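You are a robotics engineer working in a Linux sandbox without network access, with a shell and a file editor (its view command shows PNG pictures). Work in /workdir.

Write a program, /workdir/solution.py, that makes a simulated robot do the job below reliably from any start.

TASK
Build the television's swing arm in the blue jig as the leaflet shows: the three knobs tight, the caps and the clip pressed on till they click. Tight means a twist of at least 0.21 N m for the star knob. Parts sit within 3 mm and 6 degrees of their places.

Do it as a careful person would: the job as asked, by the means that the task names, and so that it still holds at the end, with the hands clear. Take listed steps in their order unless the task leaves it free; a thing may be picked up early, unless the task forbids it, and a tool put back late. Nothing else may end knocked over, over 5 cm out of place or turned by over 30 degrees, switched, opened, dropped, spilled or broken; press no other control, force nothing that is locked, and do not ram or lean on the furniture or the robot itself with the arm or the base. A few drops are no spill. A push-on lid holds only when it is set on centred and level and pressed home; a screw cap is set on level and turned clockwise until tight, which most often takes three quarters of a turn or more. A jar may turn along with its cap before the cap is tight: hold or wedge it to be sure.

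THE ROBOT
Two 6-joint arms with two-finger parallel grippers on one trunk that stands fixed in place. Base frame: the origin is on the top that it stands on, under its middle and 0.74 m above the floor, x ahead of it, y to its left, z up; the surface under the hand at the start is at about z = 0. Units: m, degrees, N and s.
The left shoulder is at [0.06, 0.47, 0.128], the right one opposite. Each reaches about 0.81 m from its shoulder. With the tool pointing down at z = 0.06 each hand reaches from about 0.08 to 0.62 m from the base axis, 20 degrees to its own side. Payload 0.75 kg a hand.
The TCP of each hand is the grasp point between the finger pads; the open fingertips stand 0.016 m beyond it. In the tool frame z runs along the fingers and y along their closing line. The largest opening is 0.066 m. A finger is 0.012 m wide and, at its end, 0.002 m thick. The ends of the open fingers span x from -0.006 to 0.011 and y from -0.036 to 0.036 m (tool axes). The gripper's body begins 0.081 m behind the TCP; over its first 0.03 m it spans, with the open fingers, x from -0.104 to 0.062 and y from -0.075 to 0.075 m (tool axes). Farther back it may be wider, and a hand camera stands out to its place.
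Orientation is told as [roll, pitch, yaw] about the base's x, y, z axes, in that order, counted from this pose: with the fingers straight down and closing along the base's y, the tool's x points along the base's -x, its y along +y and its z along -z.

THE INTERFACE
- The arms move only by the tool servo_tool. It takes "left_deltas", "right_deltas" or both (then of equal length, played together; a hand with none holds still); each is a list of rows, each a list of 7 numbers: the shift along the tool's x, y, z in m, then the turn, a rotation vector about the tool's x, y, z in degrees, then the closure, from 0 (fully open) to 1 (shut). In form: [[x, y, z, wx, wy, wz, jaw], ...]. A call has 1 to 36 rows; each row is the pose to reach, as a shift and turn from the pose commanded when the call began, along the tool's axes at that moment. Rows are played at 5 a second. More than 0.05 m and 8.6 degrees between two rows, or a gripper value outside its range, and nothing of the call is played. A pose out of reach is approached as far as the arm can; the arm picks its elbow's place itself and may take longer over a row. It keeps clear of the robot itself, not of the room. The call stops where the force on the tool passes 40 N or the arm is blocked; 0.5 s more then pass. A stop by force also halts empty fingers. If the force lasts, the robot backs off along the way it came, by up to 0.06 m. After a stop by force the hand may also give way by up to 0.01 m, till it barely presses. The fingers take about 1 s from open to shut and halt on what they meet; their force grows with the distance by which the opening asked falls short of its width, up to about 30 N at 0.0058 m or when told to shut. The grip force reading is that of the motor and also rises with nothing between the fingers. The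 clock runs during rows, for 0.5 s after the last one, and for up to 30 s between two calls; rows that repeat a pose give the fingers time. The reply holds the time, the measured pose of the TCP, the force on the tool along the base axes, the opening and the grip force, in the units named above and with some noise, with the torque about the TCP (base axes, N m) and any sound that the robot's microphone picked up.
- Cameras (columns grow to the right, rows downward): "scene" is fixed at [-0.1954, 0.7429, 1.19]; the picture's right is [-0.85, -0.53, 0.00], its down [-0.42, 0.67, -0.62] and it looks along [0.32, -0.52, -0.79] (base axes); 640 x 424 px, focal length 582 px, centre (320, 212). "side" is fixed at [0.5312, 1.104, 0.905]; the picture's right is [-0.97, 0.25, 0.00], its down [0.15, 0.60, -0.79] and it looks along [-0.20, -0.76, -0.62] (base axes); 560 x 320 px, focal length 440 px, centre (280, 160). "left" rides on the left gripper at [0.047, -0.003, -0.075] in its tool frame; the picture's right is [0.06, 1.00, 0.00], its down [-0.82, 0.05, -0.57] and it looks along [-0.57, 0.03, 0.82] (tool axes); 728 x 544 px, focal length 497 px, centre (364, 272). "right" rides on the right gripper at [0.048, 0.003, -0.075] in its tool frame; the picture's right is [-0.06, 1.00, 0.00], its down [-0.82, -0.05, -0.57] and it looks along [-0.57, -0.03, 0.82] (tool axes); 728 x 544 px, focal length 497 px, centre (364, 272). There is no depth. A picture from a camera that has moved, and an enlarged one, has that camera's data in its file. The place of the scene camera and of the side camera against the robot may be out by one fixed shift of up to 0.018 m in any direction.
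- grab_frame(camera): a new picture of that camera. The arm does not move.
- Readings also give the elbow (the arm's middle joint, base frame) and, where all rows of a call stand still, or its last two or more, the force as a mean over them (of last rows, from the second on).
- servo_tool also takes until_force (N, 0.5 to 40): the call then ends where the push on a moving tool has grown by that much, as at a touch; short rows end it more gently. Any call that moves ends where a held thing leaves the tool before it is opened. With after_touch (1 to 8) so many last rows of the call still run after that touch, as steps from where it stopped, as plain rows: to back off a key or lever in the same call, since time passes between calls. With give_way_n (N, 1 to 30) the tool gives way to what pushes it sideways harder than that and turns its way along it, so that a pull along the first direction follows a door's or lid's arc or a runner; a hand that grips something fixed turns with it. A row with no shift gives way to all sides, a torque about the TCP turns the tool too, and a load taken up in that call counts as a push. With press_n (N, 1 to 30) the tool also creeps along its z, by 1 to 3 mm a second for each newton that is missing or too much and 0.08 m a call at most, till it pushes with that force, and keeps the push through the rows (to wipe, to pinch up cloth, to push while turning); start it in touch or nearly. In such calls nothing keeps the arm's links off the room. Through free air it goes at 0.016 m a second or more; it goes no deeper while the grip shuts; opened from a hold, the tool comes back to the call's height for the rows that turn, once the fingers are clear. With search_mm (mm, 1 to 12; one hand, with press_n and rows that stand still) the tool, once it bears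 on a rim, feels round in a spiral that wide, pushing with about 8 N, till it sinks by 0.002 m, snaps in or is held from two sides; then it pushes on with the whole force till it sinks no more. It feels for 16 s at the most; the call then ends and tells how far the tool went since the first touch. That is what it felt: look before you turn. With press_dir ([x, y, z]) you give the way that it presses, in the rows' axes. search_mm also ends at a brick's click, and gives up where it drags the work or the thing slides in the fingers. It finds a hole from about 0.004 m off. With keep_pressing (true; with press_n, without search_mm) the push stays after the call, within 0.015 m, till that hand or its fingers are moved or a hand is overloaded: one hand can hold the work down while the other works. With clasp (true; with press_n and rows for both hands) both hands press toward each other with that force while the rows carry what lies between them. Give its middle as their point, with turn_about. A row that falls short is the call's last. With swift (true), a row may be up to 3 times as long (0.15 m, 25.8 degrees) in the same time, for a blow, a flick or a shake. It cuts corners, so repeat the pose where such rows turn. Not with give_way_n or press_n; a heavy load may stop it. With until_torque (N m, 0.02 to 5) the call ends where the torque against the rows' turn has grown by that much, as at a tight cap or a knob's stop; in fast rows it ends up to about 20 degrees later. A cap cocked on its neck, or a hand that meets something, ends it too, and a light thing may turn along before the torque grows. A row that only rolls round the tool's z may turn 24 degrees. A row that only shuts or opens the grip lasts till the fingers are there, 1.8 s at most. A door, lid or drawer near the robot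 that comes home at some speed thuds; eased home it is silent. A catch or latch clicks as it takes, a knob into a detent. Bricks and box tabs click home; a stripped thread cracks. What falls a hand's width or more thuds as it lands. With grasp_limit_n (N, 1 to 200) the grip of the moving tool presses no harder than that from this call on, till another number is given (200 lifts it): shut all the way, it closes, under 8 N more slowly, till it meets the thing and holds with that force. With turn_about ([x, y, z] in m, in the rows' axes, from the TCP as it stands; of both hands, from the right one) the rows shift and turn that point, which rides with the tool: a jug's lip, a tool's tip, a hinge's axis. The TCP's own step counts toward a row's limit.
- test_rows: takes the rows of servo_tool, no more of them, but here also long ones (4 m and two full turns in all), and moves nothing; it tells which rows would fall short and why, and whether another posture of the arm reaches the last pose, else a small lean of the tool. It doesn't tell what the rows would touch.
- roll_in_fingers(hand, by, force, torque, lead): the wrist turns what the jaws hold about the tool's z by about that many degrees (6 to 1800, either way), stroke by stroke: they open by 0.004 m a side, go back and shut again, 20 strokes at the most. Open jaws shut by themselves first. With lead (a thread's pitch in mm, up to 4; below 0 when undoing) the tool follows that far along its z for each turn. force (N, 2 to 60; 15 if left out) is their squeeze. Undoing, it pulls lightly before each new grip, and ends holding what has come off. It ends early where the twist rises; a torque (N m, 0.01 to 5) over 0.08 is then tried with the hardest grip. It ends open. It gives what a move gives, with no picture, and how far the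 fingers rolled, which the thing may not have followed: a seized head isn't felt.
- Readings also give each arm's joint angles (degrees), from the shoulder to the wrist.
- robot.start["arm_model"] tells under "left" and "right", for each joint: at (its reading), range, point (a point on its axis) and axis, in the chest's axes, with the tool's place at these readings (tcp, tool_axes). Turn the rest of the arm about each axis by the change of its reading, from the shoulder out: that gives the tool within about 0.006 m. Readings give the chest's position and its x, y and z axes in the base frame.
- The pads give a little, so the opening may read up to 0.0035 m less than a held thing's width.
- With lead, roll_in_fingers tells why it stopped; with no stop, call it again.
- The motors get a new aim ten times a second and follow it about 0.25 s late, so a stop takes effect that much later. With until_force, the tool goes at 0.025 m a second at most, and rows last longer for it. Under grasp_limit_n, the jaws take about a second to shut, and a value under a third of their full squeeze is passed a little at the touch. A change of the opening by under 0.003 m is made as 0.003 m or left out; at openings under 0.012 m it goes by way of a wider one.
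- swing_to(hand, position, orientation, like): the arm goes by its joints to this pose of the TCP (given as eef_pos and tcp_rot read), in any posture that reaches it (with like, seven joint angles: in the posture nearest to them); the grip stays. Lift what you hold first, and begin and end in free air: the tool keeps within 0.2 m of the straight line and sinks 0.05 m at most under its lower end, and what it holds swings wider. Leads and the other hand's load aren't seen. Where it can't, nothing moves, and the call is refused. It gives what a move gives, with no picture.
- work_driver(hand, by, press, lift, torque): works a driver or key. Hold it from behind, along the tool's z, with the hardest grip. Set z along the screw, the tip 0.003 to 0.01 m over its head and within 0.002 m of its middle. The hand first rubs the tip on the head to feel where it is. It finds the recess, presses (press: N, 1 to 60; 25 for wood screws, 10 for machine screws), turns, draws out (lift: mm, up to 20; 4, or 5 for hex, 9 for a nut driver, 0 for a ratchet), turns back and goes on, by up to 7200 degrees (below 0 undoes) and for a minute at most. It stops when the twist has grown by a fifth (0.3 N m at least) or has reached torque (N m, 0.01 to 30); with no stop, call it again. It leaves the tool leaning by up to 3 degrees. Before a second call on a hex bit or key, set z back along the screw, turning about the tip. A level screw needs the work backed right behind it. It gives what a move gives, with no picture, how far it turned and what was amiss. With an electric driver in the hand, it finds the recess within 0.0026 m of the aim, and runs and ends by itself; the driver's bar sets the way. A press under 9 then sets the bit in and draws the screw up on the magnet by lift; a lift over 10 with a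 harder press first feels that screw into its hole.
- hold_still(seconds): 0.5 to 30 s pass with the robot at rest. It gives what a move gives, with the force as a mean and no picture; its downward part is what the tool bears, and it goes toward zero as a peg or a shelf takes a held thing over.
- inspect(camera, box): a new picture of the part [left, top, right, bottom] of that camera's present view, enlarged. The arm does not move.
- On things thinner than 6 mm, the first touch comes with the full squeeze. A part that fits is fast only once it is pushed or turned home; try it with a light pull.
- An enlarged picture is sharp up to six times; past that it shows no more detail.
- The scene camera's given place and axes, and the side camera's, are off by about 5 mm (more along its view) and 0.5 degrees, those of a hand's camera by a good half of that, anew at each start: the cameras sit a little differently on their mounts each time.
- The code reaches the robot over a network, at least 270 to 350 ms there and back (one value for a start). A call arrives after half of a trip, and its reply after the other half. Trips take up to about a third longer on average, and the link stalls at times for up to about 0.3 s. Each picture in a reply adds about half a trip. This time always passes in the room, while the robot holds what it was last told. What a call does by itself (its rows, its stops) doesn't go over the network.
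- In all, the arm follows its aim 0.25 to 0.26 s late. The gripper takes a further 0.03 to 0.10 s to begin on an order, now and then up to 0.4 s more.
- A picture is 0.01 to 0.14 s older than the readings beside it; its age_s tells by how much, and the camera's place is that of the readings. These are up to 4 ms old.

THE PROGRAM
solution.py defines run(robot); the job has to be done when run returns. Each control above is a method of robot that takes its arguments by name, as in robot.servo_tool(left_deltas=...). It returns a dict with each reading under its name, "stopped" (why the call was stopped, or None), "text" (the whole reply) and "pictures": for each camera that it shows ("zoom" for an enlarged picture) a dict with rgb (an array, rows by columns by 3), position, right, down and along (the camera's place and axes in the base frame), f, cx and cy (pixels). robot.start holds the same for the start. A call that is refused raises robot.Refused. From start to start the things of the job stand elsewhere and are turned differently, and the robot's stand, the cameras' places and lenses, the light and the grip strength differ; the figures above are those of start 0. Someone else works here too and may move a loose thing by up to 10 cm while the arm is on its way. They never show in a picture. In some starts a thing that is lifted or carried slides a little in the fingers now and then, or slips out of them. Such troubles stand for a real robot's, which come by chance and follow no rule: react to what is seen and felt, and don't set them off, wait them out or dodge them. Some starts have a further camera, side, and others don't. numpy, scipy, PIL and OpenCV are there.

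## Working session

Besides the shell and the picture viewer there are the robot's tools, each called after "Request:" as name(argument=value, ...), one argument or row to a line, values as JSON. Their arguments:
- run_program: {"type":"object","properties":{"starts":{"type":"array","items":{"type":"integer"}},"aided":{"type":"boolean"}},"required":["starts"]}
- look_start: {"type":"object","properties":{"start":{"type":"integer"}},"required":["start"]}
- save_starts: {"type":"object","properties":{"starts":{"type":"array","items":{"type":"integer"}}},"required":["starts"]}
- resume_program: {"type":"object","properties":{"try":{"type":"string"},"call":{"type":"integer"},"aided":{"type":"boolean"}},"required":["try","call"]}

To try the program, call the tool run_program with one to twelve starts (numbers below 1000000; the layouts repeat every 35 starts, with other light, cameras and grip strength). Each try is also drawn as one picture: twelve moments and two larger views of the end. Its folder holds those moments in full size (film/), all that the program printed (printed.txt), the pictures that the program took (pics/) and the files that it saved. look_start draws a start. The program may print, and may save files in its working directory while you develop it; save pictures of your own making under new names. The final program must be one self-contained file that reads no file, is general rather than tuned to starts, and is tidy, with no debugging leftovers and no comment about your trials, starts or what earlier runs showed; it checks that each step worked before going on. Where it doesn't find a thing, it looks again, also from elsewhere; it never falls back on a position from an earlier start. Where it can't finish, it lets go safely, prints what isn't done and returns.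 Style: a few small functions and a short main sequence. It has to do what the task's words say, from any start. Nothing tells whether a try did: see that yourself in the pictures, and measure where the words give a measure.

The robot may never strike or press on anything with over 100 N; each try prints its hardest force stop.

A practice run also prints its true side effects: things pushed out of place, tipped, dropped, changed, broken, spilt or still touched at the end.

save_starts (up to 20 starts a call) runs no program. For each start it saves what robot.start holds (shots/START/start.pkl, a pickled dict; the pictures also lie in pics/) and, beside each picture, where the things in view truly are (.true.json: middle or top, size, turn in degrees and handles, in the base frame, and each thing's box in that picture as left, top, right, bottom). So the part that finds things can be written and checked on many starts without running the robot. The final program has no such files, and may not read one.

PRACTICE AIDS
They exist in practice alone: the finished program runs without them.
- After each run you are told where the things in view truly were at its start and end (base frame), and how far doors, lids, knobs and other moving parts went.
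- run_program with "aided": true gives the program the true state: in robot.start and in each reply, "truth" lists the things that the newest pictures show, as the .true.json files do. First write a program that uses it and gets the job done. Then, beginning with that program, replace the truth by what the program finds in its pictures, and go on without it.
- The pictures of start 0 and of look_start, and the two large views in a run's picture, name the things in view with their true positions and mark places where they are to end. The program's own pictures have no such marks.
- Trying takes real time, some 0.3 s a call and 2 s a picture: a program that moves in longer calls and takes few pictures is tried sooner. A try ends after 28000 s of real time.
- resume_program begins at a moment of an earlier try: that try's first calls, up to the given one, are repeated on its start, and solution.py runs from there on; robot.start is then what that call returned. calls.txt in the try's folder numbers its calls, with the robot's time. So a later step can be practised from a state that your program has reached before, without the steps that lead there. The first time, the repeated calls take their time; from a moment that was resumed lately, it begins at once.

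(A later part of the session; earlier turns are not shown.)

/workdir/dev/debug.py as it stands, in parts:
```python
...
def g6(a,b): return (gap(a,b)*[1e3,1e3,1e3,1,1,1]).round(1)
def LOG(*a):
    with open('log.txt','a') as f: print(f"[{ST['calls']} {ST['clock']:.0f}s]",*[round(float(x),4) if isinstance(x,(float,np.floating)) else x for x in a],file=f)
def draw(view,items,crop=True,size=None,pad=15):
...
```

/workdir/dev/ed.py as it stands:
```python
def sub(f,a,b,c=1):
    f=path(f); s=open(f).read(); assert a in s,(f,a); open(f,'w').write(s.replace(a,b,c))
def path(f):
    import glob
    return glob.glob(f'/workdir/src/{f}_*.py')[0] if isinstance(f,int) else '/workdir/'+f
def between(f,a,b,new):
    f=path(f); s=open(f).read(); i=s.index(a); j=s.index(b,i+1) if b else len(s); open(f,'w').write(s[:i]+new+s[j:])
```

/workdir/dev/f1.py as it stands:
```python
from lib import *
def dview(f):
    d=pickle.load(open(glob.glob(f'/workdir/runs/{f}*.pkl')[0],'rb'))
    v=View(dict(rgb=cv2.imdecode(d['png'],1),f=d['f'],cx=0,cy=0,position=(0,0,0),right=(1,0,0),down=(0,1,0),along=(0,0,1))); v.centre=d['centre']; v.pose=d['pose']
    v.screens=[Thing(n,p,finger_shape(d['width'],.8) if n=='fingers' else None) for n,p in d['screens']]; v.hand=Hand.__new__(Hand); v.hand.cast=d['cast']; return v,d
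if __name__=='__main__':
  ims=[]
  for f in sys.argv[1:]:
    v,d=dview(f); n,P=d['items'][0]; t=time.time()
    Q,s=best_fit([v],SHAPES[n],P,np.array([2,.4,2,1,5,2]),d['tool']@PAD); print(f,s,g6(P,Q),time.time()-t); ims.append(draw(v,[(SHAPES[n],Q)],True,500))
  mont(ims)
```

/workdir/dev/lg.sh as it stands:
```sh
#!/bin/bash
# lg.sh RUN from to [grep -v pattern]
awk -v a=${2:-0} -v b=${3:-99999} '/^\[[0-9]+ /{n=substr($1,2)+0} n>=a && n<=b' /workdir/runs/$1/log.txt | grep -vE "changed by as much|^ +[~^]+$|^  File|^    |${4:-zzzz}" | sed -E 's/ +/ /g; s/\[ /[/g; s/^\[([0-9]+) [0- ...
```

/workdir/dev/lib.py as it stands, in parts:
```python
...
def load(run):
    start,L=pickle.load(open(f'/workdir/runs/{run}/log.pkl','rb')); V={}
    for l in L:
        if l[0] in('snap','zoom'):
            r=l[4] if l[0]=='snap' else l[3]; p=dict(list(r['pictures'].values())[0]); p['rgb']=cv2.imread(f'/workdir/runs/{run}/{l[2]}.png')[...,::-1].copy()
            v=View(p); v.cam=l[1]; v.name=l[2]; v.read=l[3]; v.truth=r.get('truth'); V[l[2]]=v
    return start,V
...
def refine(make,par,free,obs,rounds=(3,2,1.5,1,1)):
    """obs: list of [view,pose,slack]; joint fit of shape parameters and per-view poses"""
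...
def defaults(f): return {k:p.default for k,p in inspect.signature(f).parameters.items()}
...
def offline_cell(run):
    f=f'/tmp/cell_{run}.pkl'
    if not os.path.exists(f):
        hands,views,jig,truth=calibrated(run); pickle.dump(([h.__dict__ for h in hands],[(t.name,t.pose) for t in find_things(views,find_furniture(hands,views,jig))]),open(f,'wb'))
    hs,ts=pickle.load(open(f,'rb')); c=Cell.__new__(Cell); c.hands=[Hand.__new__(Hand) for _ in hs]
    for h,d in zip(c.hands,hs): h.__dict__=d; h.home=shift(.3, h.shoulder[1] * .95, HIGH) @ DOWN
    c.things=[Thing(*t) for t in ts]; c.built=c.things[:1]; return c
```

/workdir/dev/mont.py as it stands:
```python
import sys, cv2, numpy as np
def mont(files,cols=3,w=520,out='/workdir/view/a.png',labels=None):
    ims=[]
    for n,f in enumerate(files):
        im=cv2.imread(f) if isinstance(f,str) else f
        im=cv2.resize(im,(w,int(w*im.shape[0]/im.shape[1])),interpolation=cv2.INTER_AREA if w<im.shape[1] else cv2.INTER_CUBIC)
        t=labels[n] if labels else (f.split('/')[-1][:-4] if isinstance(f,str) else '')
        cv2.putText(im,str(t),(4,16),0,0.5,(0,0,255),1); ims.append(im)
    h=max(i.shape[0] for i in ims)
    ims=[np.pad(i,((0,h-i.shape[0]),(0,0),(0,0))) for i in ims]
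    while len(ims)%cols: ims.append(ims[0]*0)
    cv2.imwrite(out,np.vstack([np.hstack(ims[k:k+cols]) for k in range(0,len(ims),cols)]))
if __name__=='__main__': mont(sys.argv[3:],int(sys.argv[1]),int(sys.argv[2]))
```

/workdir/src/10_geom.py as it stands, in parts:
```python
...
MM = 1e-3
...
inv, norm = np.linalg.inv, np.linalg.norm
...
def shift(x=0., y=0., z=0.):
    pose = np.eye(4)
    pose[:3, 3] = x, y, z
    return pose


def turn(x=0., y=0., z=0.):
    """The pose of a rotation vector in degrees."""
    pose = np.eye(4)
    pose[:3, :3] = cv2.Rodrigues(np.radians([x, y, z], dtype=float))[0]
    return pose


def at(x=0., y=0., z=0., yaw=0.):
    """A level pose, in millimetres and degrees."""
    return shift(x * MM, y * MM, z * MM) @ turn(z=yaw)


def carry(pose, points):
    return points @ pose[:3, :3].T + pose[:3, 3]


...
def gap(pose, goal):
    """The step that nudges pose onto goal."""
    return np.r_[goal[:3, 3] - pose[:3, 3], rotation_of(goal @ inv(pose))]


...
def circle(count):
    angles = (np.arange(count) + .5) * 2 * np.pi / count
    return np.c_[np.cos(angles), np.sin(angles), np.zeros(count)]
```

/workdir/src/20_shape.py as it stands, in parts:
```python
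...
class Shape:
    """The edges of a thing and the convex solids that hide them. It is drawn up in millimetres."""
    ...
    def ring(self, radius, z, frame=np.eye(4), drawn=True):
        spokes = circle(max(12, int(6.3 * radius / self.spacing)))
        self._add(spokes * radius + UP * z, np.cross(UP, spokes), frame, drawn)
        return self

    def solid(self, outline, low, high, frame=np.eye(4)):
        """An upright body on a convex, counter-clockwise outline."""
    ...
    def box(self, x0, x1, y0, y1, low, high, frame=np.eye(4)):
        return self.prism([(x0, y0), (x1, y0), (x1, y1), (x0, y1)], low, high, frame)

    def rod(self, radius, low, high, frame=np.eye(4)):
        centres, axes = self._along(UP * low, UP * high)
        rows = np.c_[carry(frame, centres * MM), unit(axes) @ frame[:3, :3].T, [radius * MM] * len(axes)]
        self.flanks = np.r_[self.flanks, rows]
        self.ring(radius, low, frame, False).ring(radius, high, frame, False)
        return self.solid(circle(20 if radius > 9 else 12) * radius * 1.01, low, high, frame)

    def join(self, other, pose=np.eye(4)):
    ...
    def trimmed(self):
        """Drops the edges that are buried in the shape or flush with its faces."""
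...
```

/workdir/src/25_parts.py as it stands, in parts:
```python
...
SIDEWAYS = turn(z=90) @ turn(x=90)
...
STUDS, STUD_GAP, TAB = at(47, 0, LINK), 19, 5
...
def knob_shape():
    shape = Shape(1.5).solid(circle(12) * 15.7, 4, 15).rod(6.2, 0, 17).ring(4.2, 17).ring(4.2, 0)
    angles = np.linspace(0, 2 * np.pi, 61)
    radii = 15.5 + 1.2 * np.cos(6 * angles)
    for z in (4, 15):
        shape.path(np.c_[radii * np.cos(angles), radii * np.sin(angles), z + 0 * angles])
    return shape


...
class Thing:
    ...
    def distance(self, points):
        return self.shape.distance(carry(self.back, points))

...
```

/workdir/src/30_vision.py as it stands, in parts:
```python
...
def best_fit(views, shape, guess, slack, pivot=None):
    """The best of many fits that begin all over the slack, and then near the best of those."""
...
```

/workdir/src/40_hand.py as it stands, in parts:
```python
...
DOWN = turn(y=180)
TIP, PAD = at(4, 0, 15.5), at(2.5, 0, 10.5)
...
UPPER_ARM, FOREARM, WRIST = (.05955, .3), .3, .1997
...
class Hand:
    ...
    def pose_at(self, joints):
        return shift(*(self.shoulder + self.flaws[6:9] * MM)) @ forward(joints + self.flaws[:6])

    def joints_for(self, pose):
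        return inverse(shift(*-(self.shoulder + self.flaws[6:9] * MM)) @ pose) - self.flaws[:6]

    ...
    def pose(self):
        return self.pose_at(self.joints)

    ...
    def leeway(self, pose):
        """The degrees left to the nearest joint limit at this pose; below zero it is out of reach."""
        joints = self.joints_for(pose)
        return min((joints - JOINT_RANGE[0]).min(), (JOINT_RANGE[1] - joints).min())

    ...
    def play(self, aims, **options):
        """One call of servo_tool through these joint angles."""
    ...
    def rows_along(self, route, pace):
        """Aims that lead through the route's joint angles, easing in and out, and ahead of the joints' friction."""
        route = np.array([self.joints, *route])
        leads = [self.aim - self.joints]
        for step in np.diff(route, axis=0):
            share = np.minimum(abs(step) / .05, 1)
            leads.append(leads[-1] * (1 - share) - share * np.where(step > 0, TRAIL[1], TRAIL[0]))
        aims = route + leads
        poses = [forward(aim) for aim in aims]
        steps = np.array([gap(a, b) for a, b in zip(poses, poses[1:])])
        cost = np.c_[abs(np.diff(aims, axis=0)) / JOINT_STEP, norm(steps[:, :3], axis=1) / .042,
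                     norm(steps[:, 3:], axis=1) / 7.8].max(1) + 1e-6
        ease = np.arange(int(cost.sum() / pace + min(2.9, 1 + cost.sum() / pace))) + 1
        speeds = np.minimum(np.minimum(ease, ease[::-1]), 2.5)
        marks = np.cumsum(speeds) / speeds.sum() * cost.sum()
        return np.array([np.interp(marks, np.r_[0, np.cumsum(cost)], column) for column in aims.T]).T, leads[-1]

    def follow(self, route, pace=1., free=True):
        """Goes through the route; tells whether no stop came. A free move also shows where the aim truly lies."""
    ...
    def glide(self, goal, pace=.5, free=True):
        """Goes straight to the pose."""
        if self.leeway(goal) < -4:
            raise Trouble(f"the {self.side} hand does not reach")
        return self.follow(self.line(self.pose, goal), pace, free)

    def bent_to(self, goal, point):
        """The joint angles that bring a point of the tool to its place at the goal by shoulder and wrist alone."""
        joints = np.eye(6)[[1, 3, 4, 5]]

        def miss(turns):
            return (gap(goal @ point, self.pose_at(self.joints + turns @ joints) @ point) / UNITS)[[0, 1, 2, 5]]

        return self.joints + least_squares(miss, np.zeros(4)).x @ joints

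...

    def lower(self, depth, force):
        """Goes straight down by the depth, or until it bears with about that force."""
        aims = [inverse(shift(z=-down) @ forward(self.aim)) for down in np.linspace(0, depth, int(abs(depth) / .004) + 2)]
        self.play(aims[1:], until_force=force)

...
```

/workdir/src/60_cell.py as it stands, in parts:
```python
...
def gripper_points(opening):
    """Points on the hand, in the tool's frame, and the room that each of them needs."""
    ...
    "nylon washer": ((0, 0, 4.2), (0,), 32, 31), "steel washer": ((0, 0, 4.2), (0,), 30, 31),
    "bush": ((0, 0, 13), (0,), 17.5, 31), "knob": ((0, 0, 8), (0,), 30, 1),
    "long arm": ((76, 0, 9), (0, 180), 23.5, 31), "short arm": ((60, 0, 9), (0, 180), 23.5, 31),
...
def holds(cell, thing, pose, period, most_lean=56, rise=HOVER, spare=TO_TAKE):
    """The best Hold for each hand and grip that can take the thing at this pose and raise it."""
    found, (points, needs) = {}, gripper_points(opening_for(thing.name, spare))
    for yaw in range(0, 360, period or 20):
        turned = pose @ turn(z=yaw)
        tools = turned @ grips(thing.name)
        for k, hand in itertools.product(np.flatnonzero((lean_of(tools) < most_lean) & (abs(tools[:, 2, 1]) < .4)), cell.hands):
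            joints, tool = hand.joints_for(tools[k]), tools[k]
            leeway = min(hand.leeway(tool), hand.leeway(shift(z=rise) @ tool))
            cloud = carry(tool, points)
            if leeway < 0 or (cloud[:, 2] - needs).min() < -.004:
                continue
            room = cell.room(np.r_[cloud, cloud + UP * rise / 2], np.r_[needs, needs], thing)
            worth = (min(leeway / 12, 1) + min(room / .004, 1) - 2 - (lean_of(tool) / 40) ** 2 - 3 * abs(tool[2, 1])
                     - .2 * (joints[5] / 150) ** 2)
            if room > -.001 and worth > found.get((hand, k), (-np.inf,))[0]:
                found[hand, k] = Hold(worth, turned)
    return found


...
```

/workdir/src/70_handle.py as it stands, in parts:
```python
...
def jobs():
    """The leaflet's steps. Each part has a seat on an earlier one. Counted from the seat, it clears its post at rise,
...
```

```bash
cd /workdir/dev; python3 - <<'EOF'
from ed import *
sub(25,"shape = Shape(1.5).solid(circle(12) * 15.7, 4, 15).rod(6.2, 0, 17).ring(4.2, 17).ring(4.2, 0)","shape = Shape(1.5).solid(circle(12) * 15.7, 5.5, 17).rod(6.3, 0, 5.5).ring(6.3, 17).ring(4.2, 17).ring(4.2, 0)")
sub(25,"for z in (4, 15):","for z in (5.5, 17):")
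sub(60,'"knob": ((0, 0, 8)','"knob": ((0, 0, 9.5)')
sub(60,"room > -.001 and","room > -.0025 and")
sub(40,"share = np.minimum(abs(step) / .05, 1)","share = np.minimum(abs(step) / .3, 1)")
between(40,"    def bent_to(","    def lower(",'''    def nod(self, depth):
        """The turn of the shoulder that sinks the hand by the depth. It moves in jerks, so it does best alone."""
        return np.eye(6)[1] * np.degrees(depth / norm(self.pose[:2, 3] - self.shoulder[:2]))

    def dip(self, height):
        """Sinks to the height, if it is above it."""
        for _ in range(3):
            if self.pose[2, 3] > height + MM:
                self.follow([self.joints + self.nod(self.pose[2, 3] - height)], .2)

    def descend(self, goal, heights, allowed=1.5 * MM):
        """Comes down to the pose in stages, each of which makes up for the last one's miss."""
        top = shift(z=-heights[-1]) @ self.pose_at(self.joints_for(goal) - self.nod(heights[-1]))
        for height in heights:
            self.glide(shift(z=height) @ top, .2)
            LOG('  stage', round(height / MM), g6(top, self.pose))  #D
        for growth in (1, 1.5):
            miss = gap(top, self.pose)
            if norm(miss[:2]) > allowed * growth and miss[2] > 2 * MM:
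                self.glide(shift(*.3 * miss[:2], min(miss[2], heights[-1])) @ top, .2)
                LOG('  again', g6(top, self.pose))  #D
        self.dip(goal[2, 3])
        LOG('  dipped', g6(goal, self.pose))  #D

    def wiggle(self, depth):
        """Sinks by the depth while the wrist makes small circles."""
        shares = np.linspace(0, 1, 31)[1:, None]
        aims = self.aim + shares * self.nod(depth)
        aims[:, 3:5] += np.tile(circle(5)[:, :2], (6, 1)) * np.degrees(.0028 / WRIST) * np.minimum(.4 + .7 * shares, 7 - 7 * shares)
        self.play(aims)

''')
EOF
cd ..; dev/lg.sh 017_start7 529 560 "again" | cut -c1-150; ls runs/017_start7/dbg | grep -E "^5[3-8].*jpg" | tr '\n' ' '; python3 dev/mont.py 3 520 runs/017_start7/dbg/53*take.jpg runs/017_start7/dbg/541*.jpg runs/017_start7/dbg/55*a_held.jpg runs/008_start7/h_television_plate_1.png
```

```text
529 TRUE star knob [0.302, -0.031, 0.134] 112.0 tilt 0 [0.126, 0.143] ERR [-0.3 -1.7 1.5]
529 SAVED 15 built
529 step plate left -2.86 final [0.426 0.215 0.014] 45.9534 [0.266 -0.06 0.12 ] 45.0 [-55.078 39.186 59.69 -44.778 76.519 90.991]
534 a_take 0.6475 [-0.4 -1. 1.4 -0.6 -0.5 -0.3]
535 stage 20 [-0.7 0.8 15.6 0.3 0.6 -0.3]
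536 stage 0 [0.3 -0.1 0.6 0.1 0.1 -0.3]
537 width 0.0558 [-0. -0.3 0.3 0. 0.2 -0.3]
541 a_held 0.6663 [-0.8 -0. -0.5 -0.1 0.9 0. ]
541 TRUE television plate [0.27, -0.015, 0.169] -139.0 tilt 1 [0.121, 0.218] 
541 b_work 0.3936 [-1.4 0.2 0.7 0.2 -0. -1.9]
542 stage 30 [2.6 -0.1 37.1 -0.6 -0.2 0.8]
543 stage 24 [-0. -2.6 32.2 -1.2 -0. 0.4]
544 stage 19 [-0.7 -2.8 31.6 -2. -0. -0.2]
547 down [-0.8 -0.6 27.8 -1.4 -0.3 -0.2] [-9.3 12.5 -5.8]
548 pressed [267.54 -54.211 159.396] [-9.7 18.8 11.5] [2.85, 2.25, 11.89]
549 eased [267.855 -54.091 159.695] [0.7 1. 0.8]
550 down [-1.6 1.2 27.6 -4.1 0. -4. ] [-3.4 5.8 -0.7]
551 STOPPED  the force on the tool passed its limit at 40 N (the readings are from after the stop)
551 pressed [267.464 -52.767 160.258] [-11.1 15.7 -3.9] [3.99, -2.21, 11.59]
552 down [-1.8 0.3 28.6 -7.1 -1.1 -2.2] [-6.4 9.6 -0.9]
553 a_held 0.1308 [1.2 -0.3 0. 0.8 -3.1 0.4]
553 b_held 0.276 [-10.6 0. -5.1 -1.4 -2.3 -1.1]
553 c_held 0.3764 [-10.9 -0.3 -2.5 1.3 7.2 1.1]
553 TRUE television plate [0.258, -0.062, 0.157] -130.0 tilt 68 [0.121, 0.193] 
553 DOWN plate 0 [-6.5 -1.4 38. -2.6 -6.9 -3.6]
555 a_held 0.3994 [0.3 0.6 -0.2 -0.6 -0. -0.1]
555 b_held 0.4007 [0.3 0.6 -0.2 -0.6 0. -0. ]
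555 c_held 0.3981 [0.4 0.5 -0.3 -0.6 0. -0.1]
555 TRUE television plate [0.281, -0.008, 0.164] -134.0 tilt 62 [0.128, 0.201] 
555 d_work 0.0981 [-3.5 0.2 -1.4 -0.1 0. 0.2]
556 stage 30 [-0.3 -1. 39.7 -1.2 -0. 0.3]
557 stage 24 [-1. -2.5 39. -1.7 0.3 0.3]
558 stage 19 [-1.9 -3.1 38.7 -2.1 0.3 0.2]
559 STOPPED  the force on the tool passed its limit at 40 N (the readings are from after the stop)
534a_take.jpg 541a_held.jpg 541b_work.jpg 553a_held.jpg 553b_held.jpg 553c_held.jpg 555a_held.jpg 555b_held.jpg 555c_held.jpg 555d_work.jpg 568a_held.jpg 568b_held.jpg 568c_held.jpg 570a_held.jpg 570b_work.jpg 583a_held.jpg 583b_held.jpg 583c_held.jpg 
```

View /workdir/view/a.png

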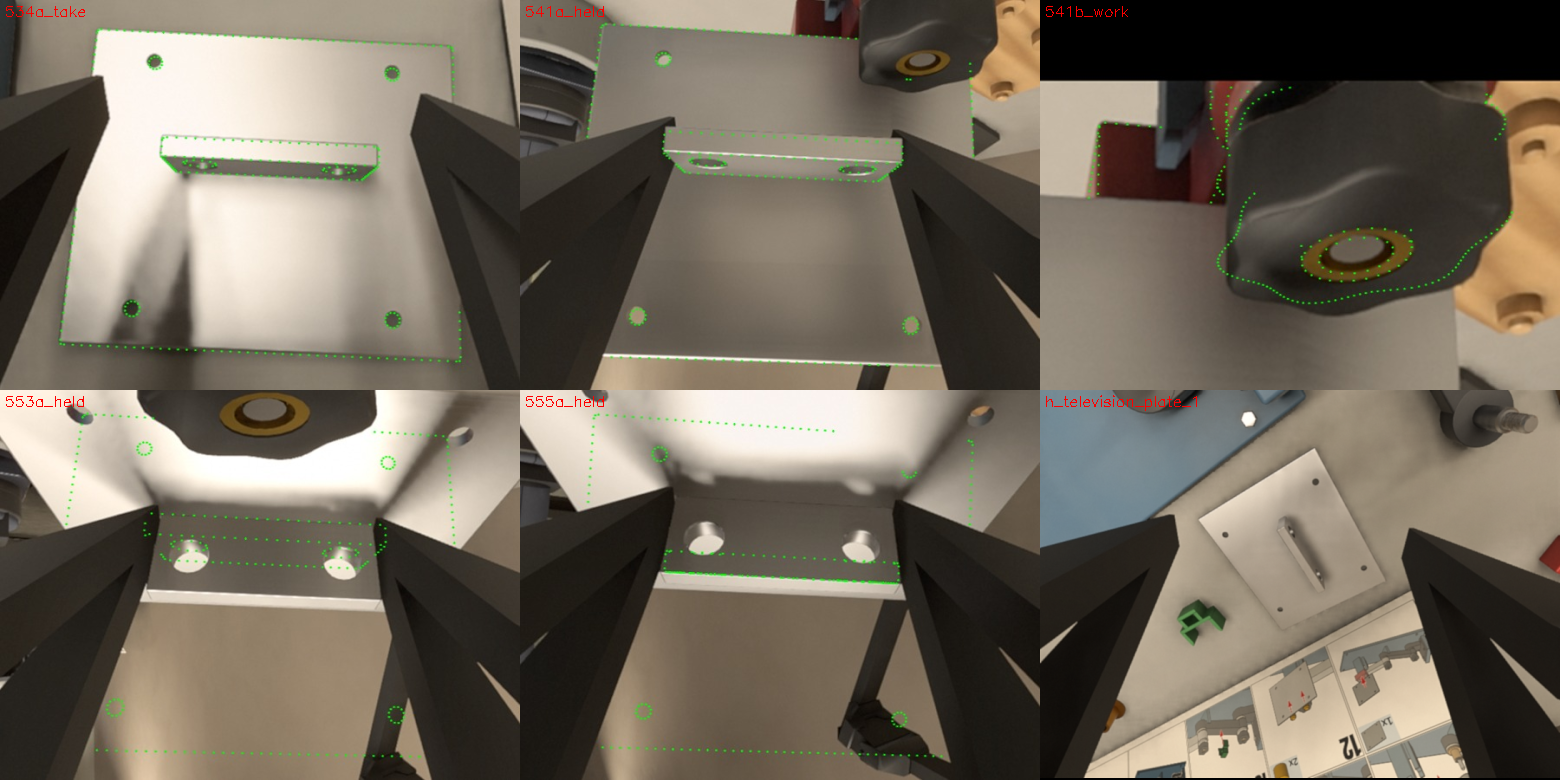

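```bash
cd /workdir/dev; cat > k1.py <<'EOF'
from f1 import *
v,d=dview('017_start7/dbg/553a'); T=d['tool']; print('eye in tool',(inv(T)@v.pose)[:3,3]*1e3, T[:3,3], T[:3,2])
for t in v.screens[1:]:
    P,n=gripper_points(.056); D=t.distance(carry(T,P)); k=D.argmin()
    if D[k]<.04: print(t.name,round(D[k]*1e3,1),P[k]*1e3,'thing in tool',carry(inv(T),t.middle)*1e3)
EOF
python3 k1.py; ls ../runs/017_start7/film; grep -E "^ *(548|551|559|566)\b" ../runs/017_start7/calls.txt | cut -c1-80
```

```text
eye in tool [ 51.7582  -1.0251 -76.0743] [ 0.2684 -0.0537  0.16  ] [-0.5698 -0.4994 -0.6526]
jig 30.7 [  9.  -29.6  15.5] thing in tool [ 123.4419 -111.9427    0.8255]
steel washer 28.1 [ 13.8 -28.   -8.5] thing in tool [55.9022 -4.2025 -6.7327]
swivel head 6.6 [  9.  -28.   15.5] thing in tool [46.3237 -3.2359 12.0939]
bush 34.3 [ 13.8 -28.   -8.5] thing in tool [67.597  -5.9161  3.4484]
knob 17.1 [ 16.2 -28.  -20.5] thing in tool [ 48.0307  -3.0491 -13.5854]
short arm 24.2 [ 24.  -28.  -34.5] thing in tool [ 71.0169 -60.0583  -5.9153]
00_0s.png
01_37s.png
02_95s.png
03_166s.png
04_240s.png
05_345s.png
06_535s.png
07_736s.png
08_908s.png
09_1067s.png
10_1332s.png
11_1508s.png
548 1332.4 s servo_tool
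551 1343.8 s servo_tool
559 1362.1 s servo_tool
566 1405.9 s servo_tool
```

```bash
cd /workdir; python3 - <<'EOF'
import cv2
im=cv2.imread('runs/017_start7/film/10_1332s.png'); print(im.shape)
cv2.imwrite('view/a.png',cv2.resize(im,None,fx=1.6,fy=1.6,interpolation=cv2.INTER_CUBIC))
EOF
```

```text
(400, 640, 3)
```

View /workdir/view/a.png

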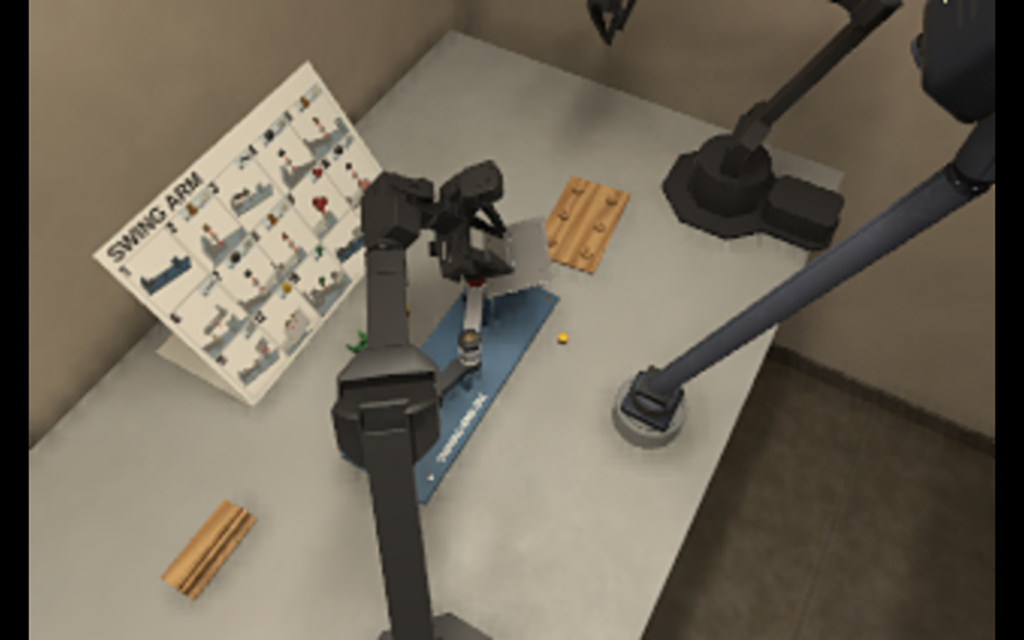

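```bash
cd /workdir/dev; cat e0.py; cat p1.py; cat > k1.py <<'EOF'
from lib import *
s=pickle.load(open('/workdir/shots/0/start.pkl','rb')); print(s['arm_model']['right']['range'])
c=offline_cell('011_start12')
for h in c.hands: h.flaws=np.zeros(12)
J=list(jobs()); 
for x in(288,338):
  for y in(-44,6,56,106,156,206,256,306):
    P=at(x,y,0,-90)@J[2].seat@J[7].seat@J[12].seat@J[15].seat; o=''
    for h in c.hands:
        for yaw in(0,180):
            o+=f' | {h.side[0]}{yaw}:'+' '.join('%3d'%min(h.leeway(T),h.leeway(shift(z=.034)@T)) for L in(20,30,40,50) for T in[P@at(0,0,3)@turn(y=-L)@turn(z=yaw)@DOWN@inv(PAD)])
    print(x,y,o)
print((turn(y=-30)@DOWN)[:3,:3])
EOF
python3 k1.py
```

```text
from lib import *
NM={'long arm':('long arm',-70),'short arm':('short arm',-55),'swivel head':('swivel head',-20.5),'flanged bush':('bush',0),'nylon washer':('nylon washer',0),'steel washer':('steel washer',0),'star knob':('knob',0)}
def truth_things(truth):
    return [(NM[t['name']][0],at(t['centre'][0]*1e3,t['centre'][1]*1e3,t['foot_top_z'][0]*1e3,t['yaw'])@at(NM[t['name']][1])) for t in truth if t['name'] in NM]
import lib
from lib import *
def say(*a): print(*[np.round(x,2) if isinstance(x,(float,np.ndarray)) else x for x in a[1:-1]],end=' | ')
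lib.LOG=say
for run in sys.argv[1:]:
    c=offline_cell(run); seat=c.built[0].pose@FIRST_SEAT; jobs=[]; print('\n',run)
    for link in('long arm','short arm','swivel head'):
        jobs+=[('nylon washer',seat,.06),('bush',seat@at(z=4),.055),(link,seat@at(z=7),.05),('steel washer',seat@at(z=29),.03),('knob',seat@at(z=33),.03)]
        L=seat@at(z=7); seat=L@NEXT_SEAT.get(link,np.eye(4))
        if link=='long arm': clip=L@CLIP_SEAT
    jobs+=[('plate',L@STUDS,.03),('cap',L@STUDS@at(0,19,5),.025),('cap',L@STUDS@at(0,-19,5),.025),('clip',clip,.03)]
    for name,goal,rise in jobs:
        t=time.time()
        try:
          for k in range(4):
            s=next_step(c,[x for x in c.others(*c.built) if x.name==name],goal,rise); s.thing.move_to(s.end)
            if s.final: c.built.append(s.thing); break
        except (Trouble,IndexError) as e: print('FAIL',name,e,end='')
        print(round(time.time()-t,1))
[[-175.0, 175.0], [-104.0, 70.0], [0.0, 0.0], [2.0, 178.0], [-175.0, 175.0], [-105.0, 126.0], [-175.0, 175.0]]
288 -44  | l0:-12 -12 -12 -12 | l180:-12 -12 -12 -12 | r0: -8  -8  -8  -8 | r180: 26  18  10   3
288 6  | l0:-12 -12 -12 -12 | l180:-12 -12 -12 -12 | r0: -5  -6  -6  -6 | r180: 25  16   7   0
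288 56  | l0:-12 -12 -12 -12 | l180:-12 -12 -12 -12 | r0:  0  -1  -1  -4 | r180: 23  13   4  -4
288 106  | l0:-12 -12 -12 -12 | l180:-12 -12 -12 -12 | r0:  3   3   0 -10 | r180: 20  10   0 -10
288 156  | l0:-12 -12 -12   0 | l180:-12 -12 -12   2 | r0:  7   4  -7 -19 | r180: 16   4  -7 -19
288 206  | l0:  9  18  25  24 | l180: 10  19  25  24 | r0:  9  -5 -22 -28 | r180:  8  -7 -22 -28
288 256  | l0: 34  34  34  33 | l180: 34  34  34  32 | r0:-12 -14 -21 -27 | r180:-12 -14 -20 -26
288 306  | l0: 39  40  40  38 | l180: 39  40  40  38 | r0:-12 -12 -19 -25 | r180:-12 -12 -19 -24
338 -44  | l0:-12 -12 -12 -12 | l180:-12 -12 -12 -12 | r0: -3  -4  -4  -4 | r180: 25  16   7   0
338 6  | l0:-12 -12 -12 -12 | l180:-12 -12 -12 -12 | r0: -9  -9  -9  -9 | r180: 23  13   3  -5
338 56  | l0:-12 -12 -12 -12 | l180:-12 -12 -12 -12 | r0: -5  -5  -5 -10 | r180: 20   9   0 -10
338 106  | l0:-12 -12 -12 -12 | l180:-12 -12 -12 -12 | r0: -1  -1  -6 -18 | r180: 16   4  -6 -18
338 156  | l0:-12 -12 -12 -12 | l180:-12 -12 -12 -12 | r0:  3  -2 -20 -31 | r180: 10  -3 -24 -31
338 206  | l0:-12 -12   1  10 | l180:-12 -12   2  10 | r0:  0 -16 -23 -29 | r180:  0 -16 -23 -29
338 256  | l0: 20  25  27  25 | l180: 21  25  26  25 | r0:-12 -14 -21 -28 | r180:-12 -14 -21 -27
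338 306  | l0: 34  34  33  32 | l180: 34  34  34  32 | r0:-12 -13 -20 -26 | r180:-12 -13 -19 -26
[[-0.866  0.     0.5  ]
 [ 0.     1.     0.   ]
 [-0.5    0.    -0.866]]
```

```bash
cd /workdir/dev; cat > k1.py <<'EOF'
from lib import *
c=offline_cell('011_start12')
for h in c.hands: h.flaws=np.zeros(12)
J=list(jobs()); 
for x in(288,338):
  for y in(81,106,131,156,181,206):
    P=at(x,y,0,-90)@J[2].seat@J[7].seat@J[12].seat@J[15].seat; o=''
    for h,Ls in zip(c.hands,((50,60,70,80,90),(20,25,30,35))):
        for yaw in(180,):
            o+=f' | {h.side[0]}{yaw}:'+' '.join('%3d'%min(h.leeway(T),h.leeway(shift(z=.034)@T)) for L in Ls for T in[P@at(0,0,3)@turn(y=-L)@turn(z=yaw)@DOWN@inv(PAD)])
    print(x,y,o)
s=pickle.load(open('/workdir/shots/0/start.pkl','rb'))
t=json.load(open(glob.glob('/workdir/shots/0/pics/*scene.true.json')[0])); print(str(t)[:300])
for k in range(35):
    T=sum([(lambda j:j if isinstance(j,list) else j['things'])(json.load(open(f))) for f in glob.glob(f'/workdir/shots/{k}/pics/*.true.json')],[]); p=[t for t in T if 'plate' in t['name']]
    print(k,*( [int(v*1000) for v in p[0]['centre']]+[int(p[0]['yaw']),p[0]['tilt']] if p else []),end='; ')
EOF
python3 k1.py; grep -h "^\[54" ../runs/01*/log.txt | grep -oE "\[ *[0-9.]+ +-?[0-9.]+ +0\. .*-(90|89)[^]]*\]" | awk '{print $2,$3}' | sort -u | tr '\n' ';'
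```

```text
288 81  | l180:-12 -12 -12 -12 -13 | r180: 22  17  12   7
288 106  | l180:-12 -12 -12 -12 -13 | r180: 20  15  10   4
288 131  | l180:-12 -12  -4   0  -3 | r180: 18  12   7   1
288 156  | l180:  2  11  10   7   4 | r180: 16  10   4  -1
288 181  | l180: 19  17  15  12   9 | r180: 12   6   0  -7
288 206  | l180: 24  22  20  17  13 | r180:  8   1  -7 -19
338 81  | l180:-12 -12 -12 -12 -13 | r180: 18  13   7   2
338 106  | l180:-12 -12 -12 -12 -13 | r180: 16  10   4  -1
338 131  | l180:-12 -12 -12 -12 -13 | r180: 14   7   1  -5
338 156  | l180:-12 -12 -12 -12 -13 | r180: 10   3  -3 -11
338 181  | l180:-12  -4   4   2  -1 | r180:  6  -1 -13 -20
338 206  | l180: 10  13  11   8   4 | r180:  0 -12 -16 -19
{'time_s': 0.0, 'things': [{'name': 'nylon washer', 'centre': [0.25, -0.27, 0.02], 'size': [0.032, 0.032, 0.004], 'yaw': 62.0, 'tilt': 0, 'foot_top_z': [0.018, 0.022], 'box': [375, 156, 387, 166]}, {'name': 'flanged bush', 'centre': [0.343, -0.49, 0.012], 'size': [0.028, 0.028, 0.023], 'yaw': 7.0, '
0 348 418 13 -131 90; 1 599 355 13 -103 90; 2 239 391 13 -6 90; 3 553 167 17 105 90; 4 586 342 13 -95 90; 5 250 394 11 -77 114; 6 302 496 13 151 90; 7 425 207 13 -94 90; 8 586 481 15 -178 61; 9 524 542 11 74 114; 10 585 365 13 139 90; 11 284 468 13 164 91; 12 157 147 13 4 90; 13 358 319 11 -90 114; 14 409 752 11 70 114; 15 313 263 11 -44 114; 16 499 307 17 40 106; 17 457 402 11 -109 114; 18 485 352 13 8 90; 19 491 202 15 -150 61; 20 445 277 17 155 95; 21 651 266 13 161 90; 22 335 235 11 133 114; 23 302 356 15 83 61; 24 639 550 17 160 92; 25 575 513 13 163 90; 26 431 458 13 178 86; 27 404 406 15 -147 61; 28 565 294 17 148 88; 29 383 481 15 132 61; 30 599 459 13 158 90; 31 525 338 13 -32 90; 32 299 419 15 95 61; 33 160 615 13 -30 90; 34 564 336 13 162 90; -43.7 0.;-43.8 0.;-43.9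 0.;103.4 0.;103.9 0.;205.4 0.;205.6 0.;205.9 0.;206.1 0.;206.4 0.;7.3 0.;7.4 0.;
```

```bash
cd /workdir/dev; cat > k1.py <<'EOF'
from f1 import *
def make(w=57,h=48,zc=8,x0=-8,xf=15,tw=28,tt=5,rh=4.4,rv=2.1,st=3):
    M=at(xf+st/2,0,zc)
    shape = Shape(2.5).box(-st / 2, st / 2, -w, w, -h, h, M).box(x0, xf, -tw, tw, 0, tt)
    for side in (1, -1):
        for end in (1, -1):
            shape.ring(rh, tt * (end > 0), at(y=side * STUD_GAP))
            for face in (1, -1):
                shape.ring(rv, face * st / 2, M @ at(0, 37.5 * side, 37.5 * end) @ SIDEWAYS)
    return shape.trimmed()
obs=[]
for f in ['017_start7/dbg/534a','017_start7/dbg/541a']+[f[14:-4] for f in sorted(glob.glob('/workdir/runs/017_start3/dbg/54*_[th]*.pkl'))]:
    v,d=dview(f); obs.append([v,d['items'][0][1],np.array([3,3,3,3,3,3])])
v,d=dview('017_start7/dbg/553a'); T=d['tool']@PAD
for f in ('553a','555a'):
    v,d=dview('017_start7/dbg/'+f); T=d['tool']@PAD; P=d['items'][0][1]
    Q,s=max((best_fit([v],make(),shift(*T[:3,3]-P[:3,3])@P@turn(y=a),np.array([5,1,5,2,8,2]),T) for a in(-70,-55,55,70)),key=second); print(s); obs.append([v,Q,np.array([3,3,3,3,3,3])])
p=refine(make,defaults(make),list(defaults(make)),obs,(4,3,2,1.5,1,1)); S=make(**p)
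mont([draw(o[0],[(S,o[1])],True,520) for o in obs[:6]])
EOF
python3 k1.py
```

```text
0.5936614610486455
0.5588167287587119
{'w': 56.4, 'h': 47.39, 'zc': 7.83, 'x0': -8.47, 'xf': 13.87, 'tw': 27.77, 'tt': 5.46, 'rh': 4.27, 'rv': 2.28, 'st': 3.44} [0.78 0.69 0.65 0.34 0.39 0.34 0.58 0.69]
```

View /workdir/view/a.png

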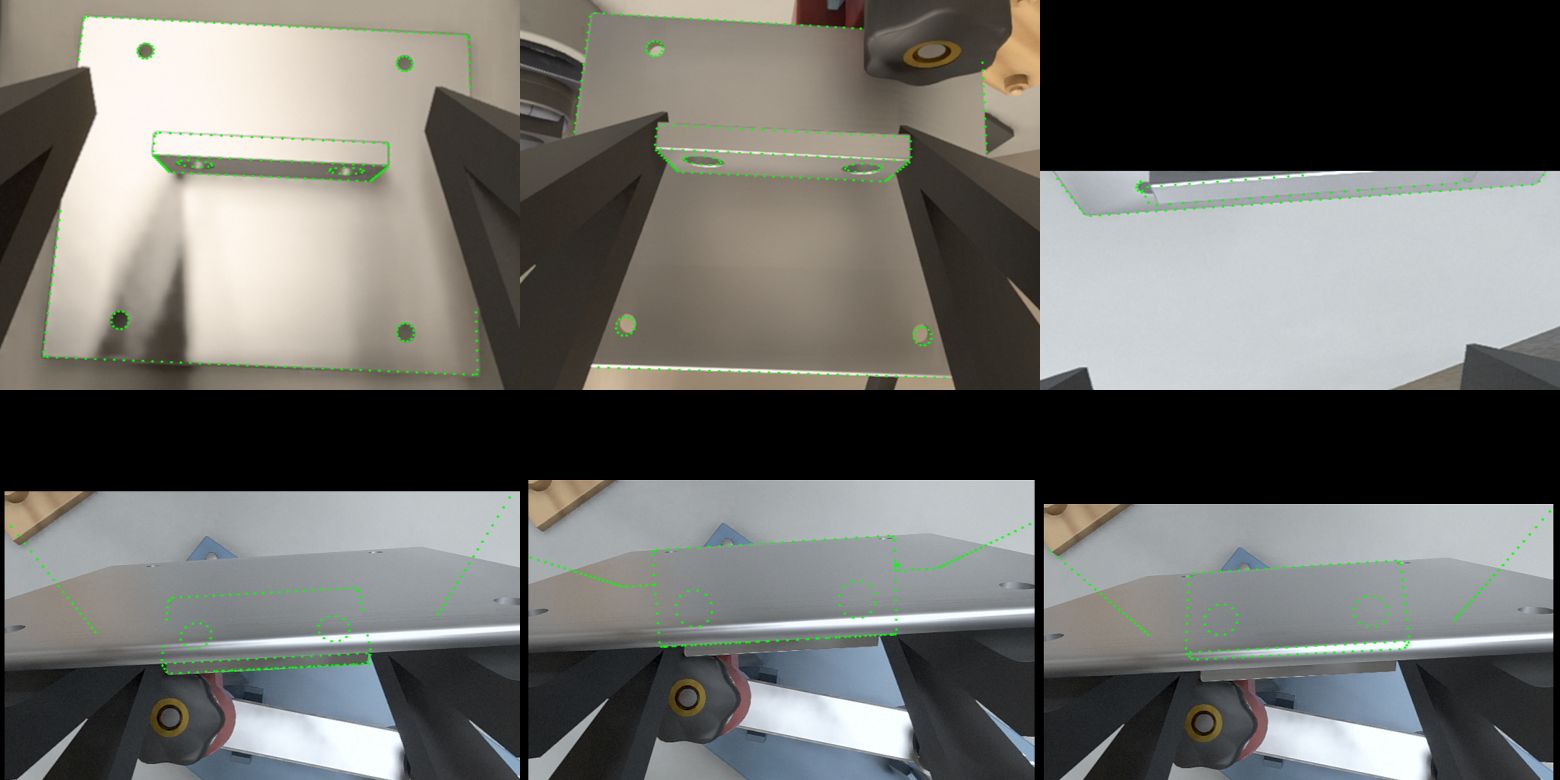

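```bash
cd /workdir/dev; sed -i "s/^for f in \['017_start7\/dbg\/534a','017_start7\/dbg\/541a'\].*/for f in ['017_start7\/dbg\/534a','017_start7\/dbg\/541a']:/; s/st=3):/st=3,vp=37.5):/; s/37.5 \* side, 37.5 \* end/vp*side,vp*end/; s/list(defaults(make))/list(defaults(make))[1:]/" k1.py; python3 k1.py; grep -ho '"name": "television plate"[^}]*' ../shots/0/pics/*scene.true.json | head -1; python3 -c "
import json
print([t for t in json.load(open('/workdir/shots/0/pics/000_scene.true.json'))['things'] if 'plate' in t['name'] or 'head' in t['name']])" 2>&1 | tail -1; ./lg.sh 017_start3 536 548 "stage|again" | cut -c1-150
```

```text
0.5936614610486455
0.5588167287587119
{'h': 47.9, 'zc': 7.95, 'x0': -9.07, 'xf': 13.48, 'tw': 28.06, 'tt': 5.57, 'rh': 4.24, 'rv': 2.32, 'st': 3.55, 'vp': 37.93} [0.79 0.69 0.59 0.72]
"name": "television plate", "centre": [0.348, 0.418, 0.013], "size": [0.026, 0.114, 0.096], "yaw": -131.0, "tilt": 90, "foot_top_z": [0.0, 0.026], "box": [170, 316, 222, 374]
[{'name': 'swivel head', 'centre': [0.203, 0.452, 0.02], 'size': [0.075, 0.056, 0.039], 'yaw': 8.0, 'tilt': 0, 'foot_top_z': [0.0, 0.039], 'box': [216, 368, 256, 402]}, {'name': 'television plate', 'centre': [0.348, 0.418, 0.013], 'size': [0.026, 0.114, 0.096], 'yaw': -131.0, 'tilt': 90, 'foot_top_z': [0.0, 0.026], 'box': [170, 316, 222, 374]}]
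536 step plate right -3.65 final [0.116 0.067 0.018] 50.0 [0.316 -0.257 0.12 ] 40.0 [38.98 26.061 80.942 0.221 114.188 -1.209]
541 a_take 0.745 [0.7 -5.5 -3.4 -0.2 0.8 1.3]
544 width 0.0558 [0.2 -0.5 -0.8 -0.3 0.1 0.3]
548 a_held 0.3232 [-0.7 -0.3 1.3 -0.2 -22. 0.6]
548 b_held 0.3971 [10.2 0.1 -9.6 -0.2 9.6 0.5]
548 c_held 0.3522 [9.2 0.3 -3.2 -0.5 -10.8 0.3]
548 TRUE television plate [0.316, -0.217, 0.168] -140.0 tilt 31 [0.12, 0.217] 
548 d_work 0.4305 [-0.2 0.7 0.8 -0.4 0.6 -0.2]
548 TROUBLE the right hand does not reach
```

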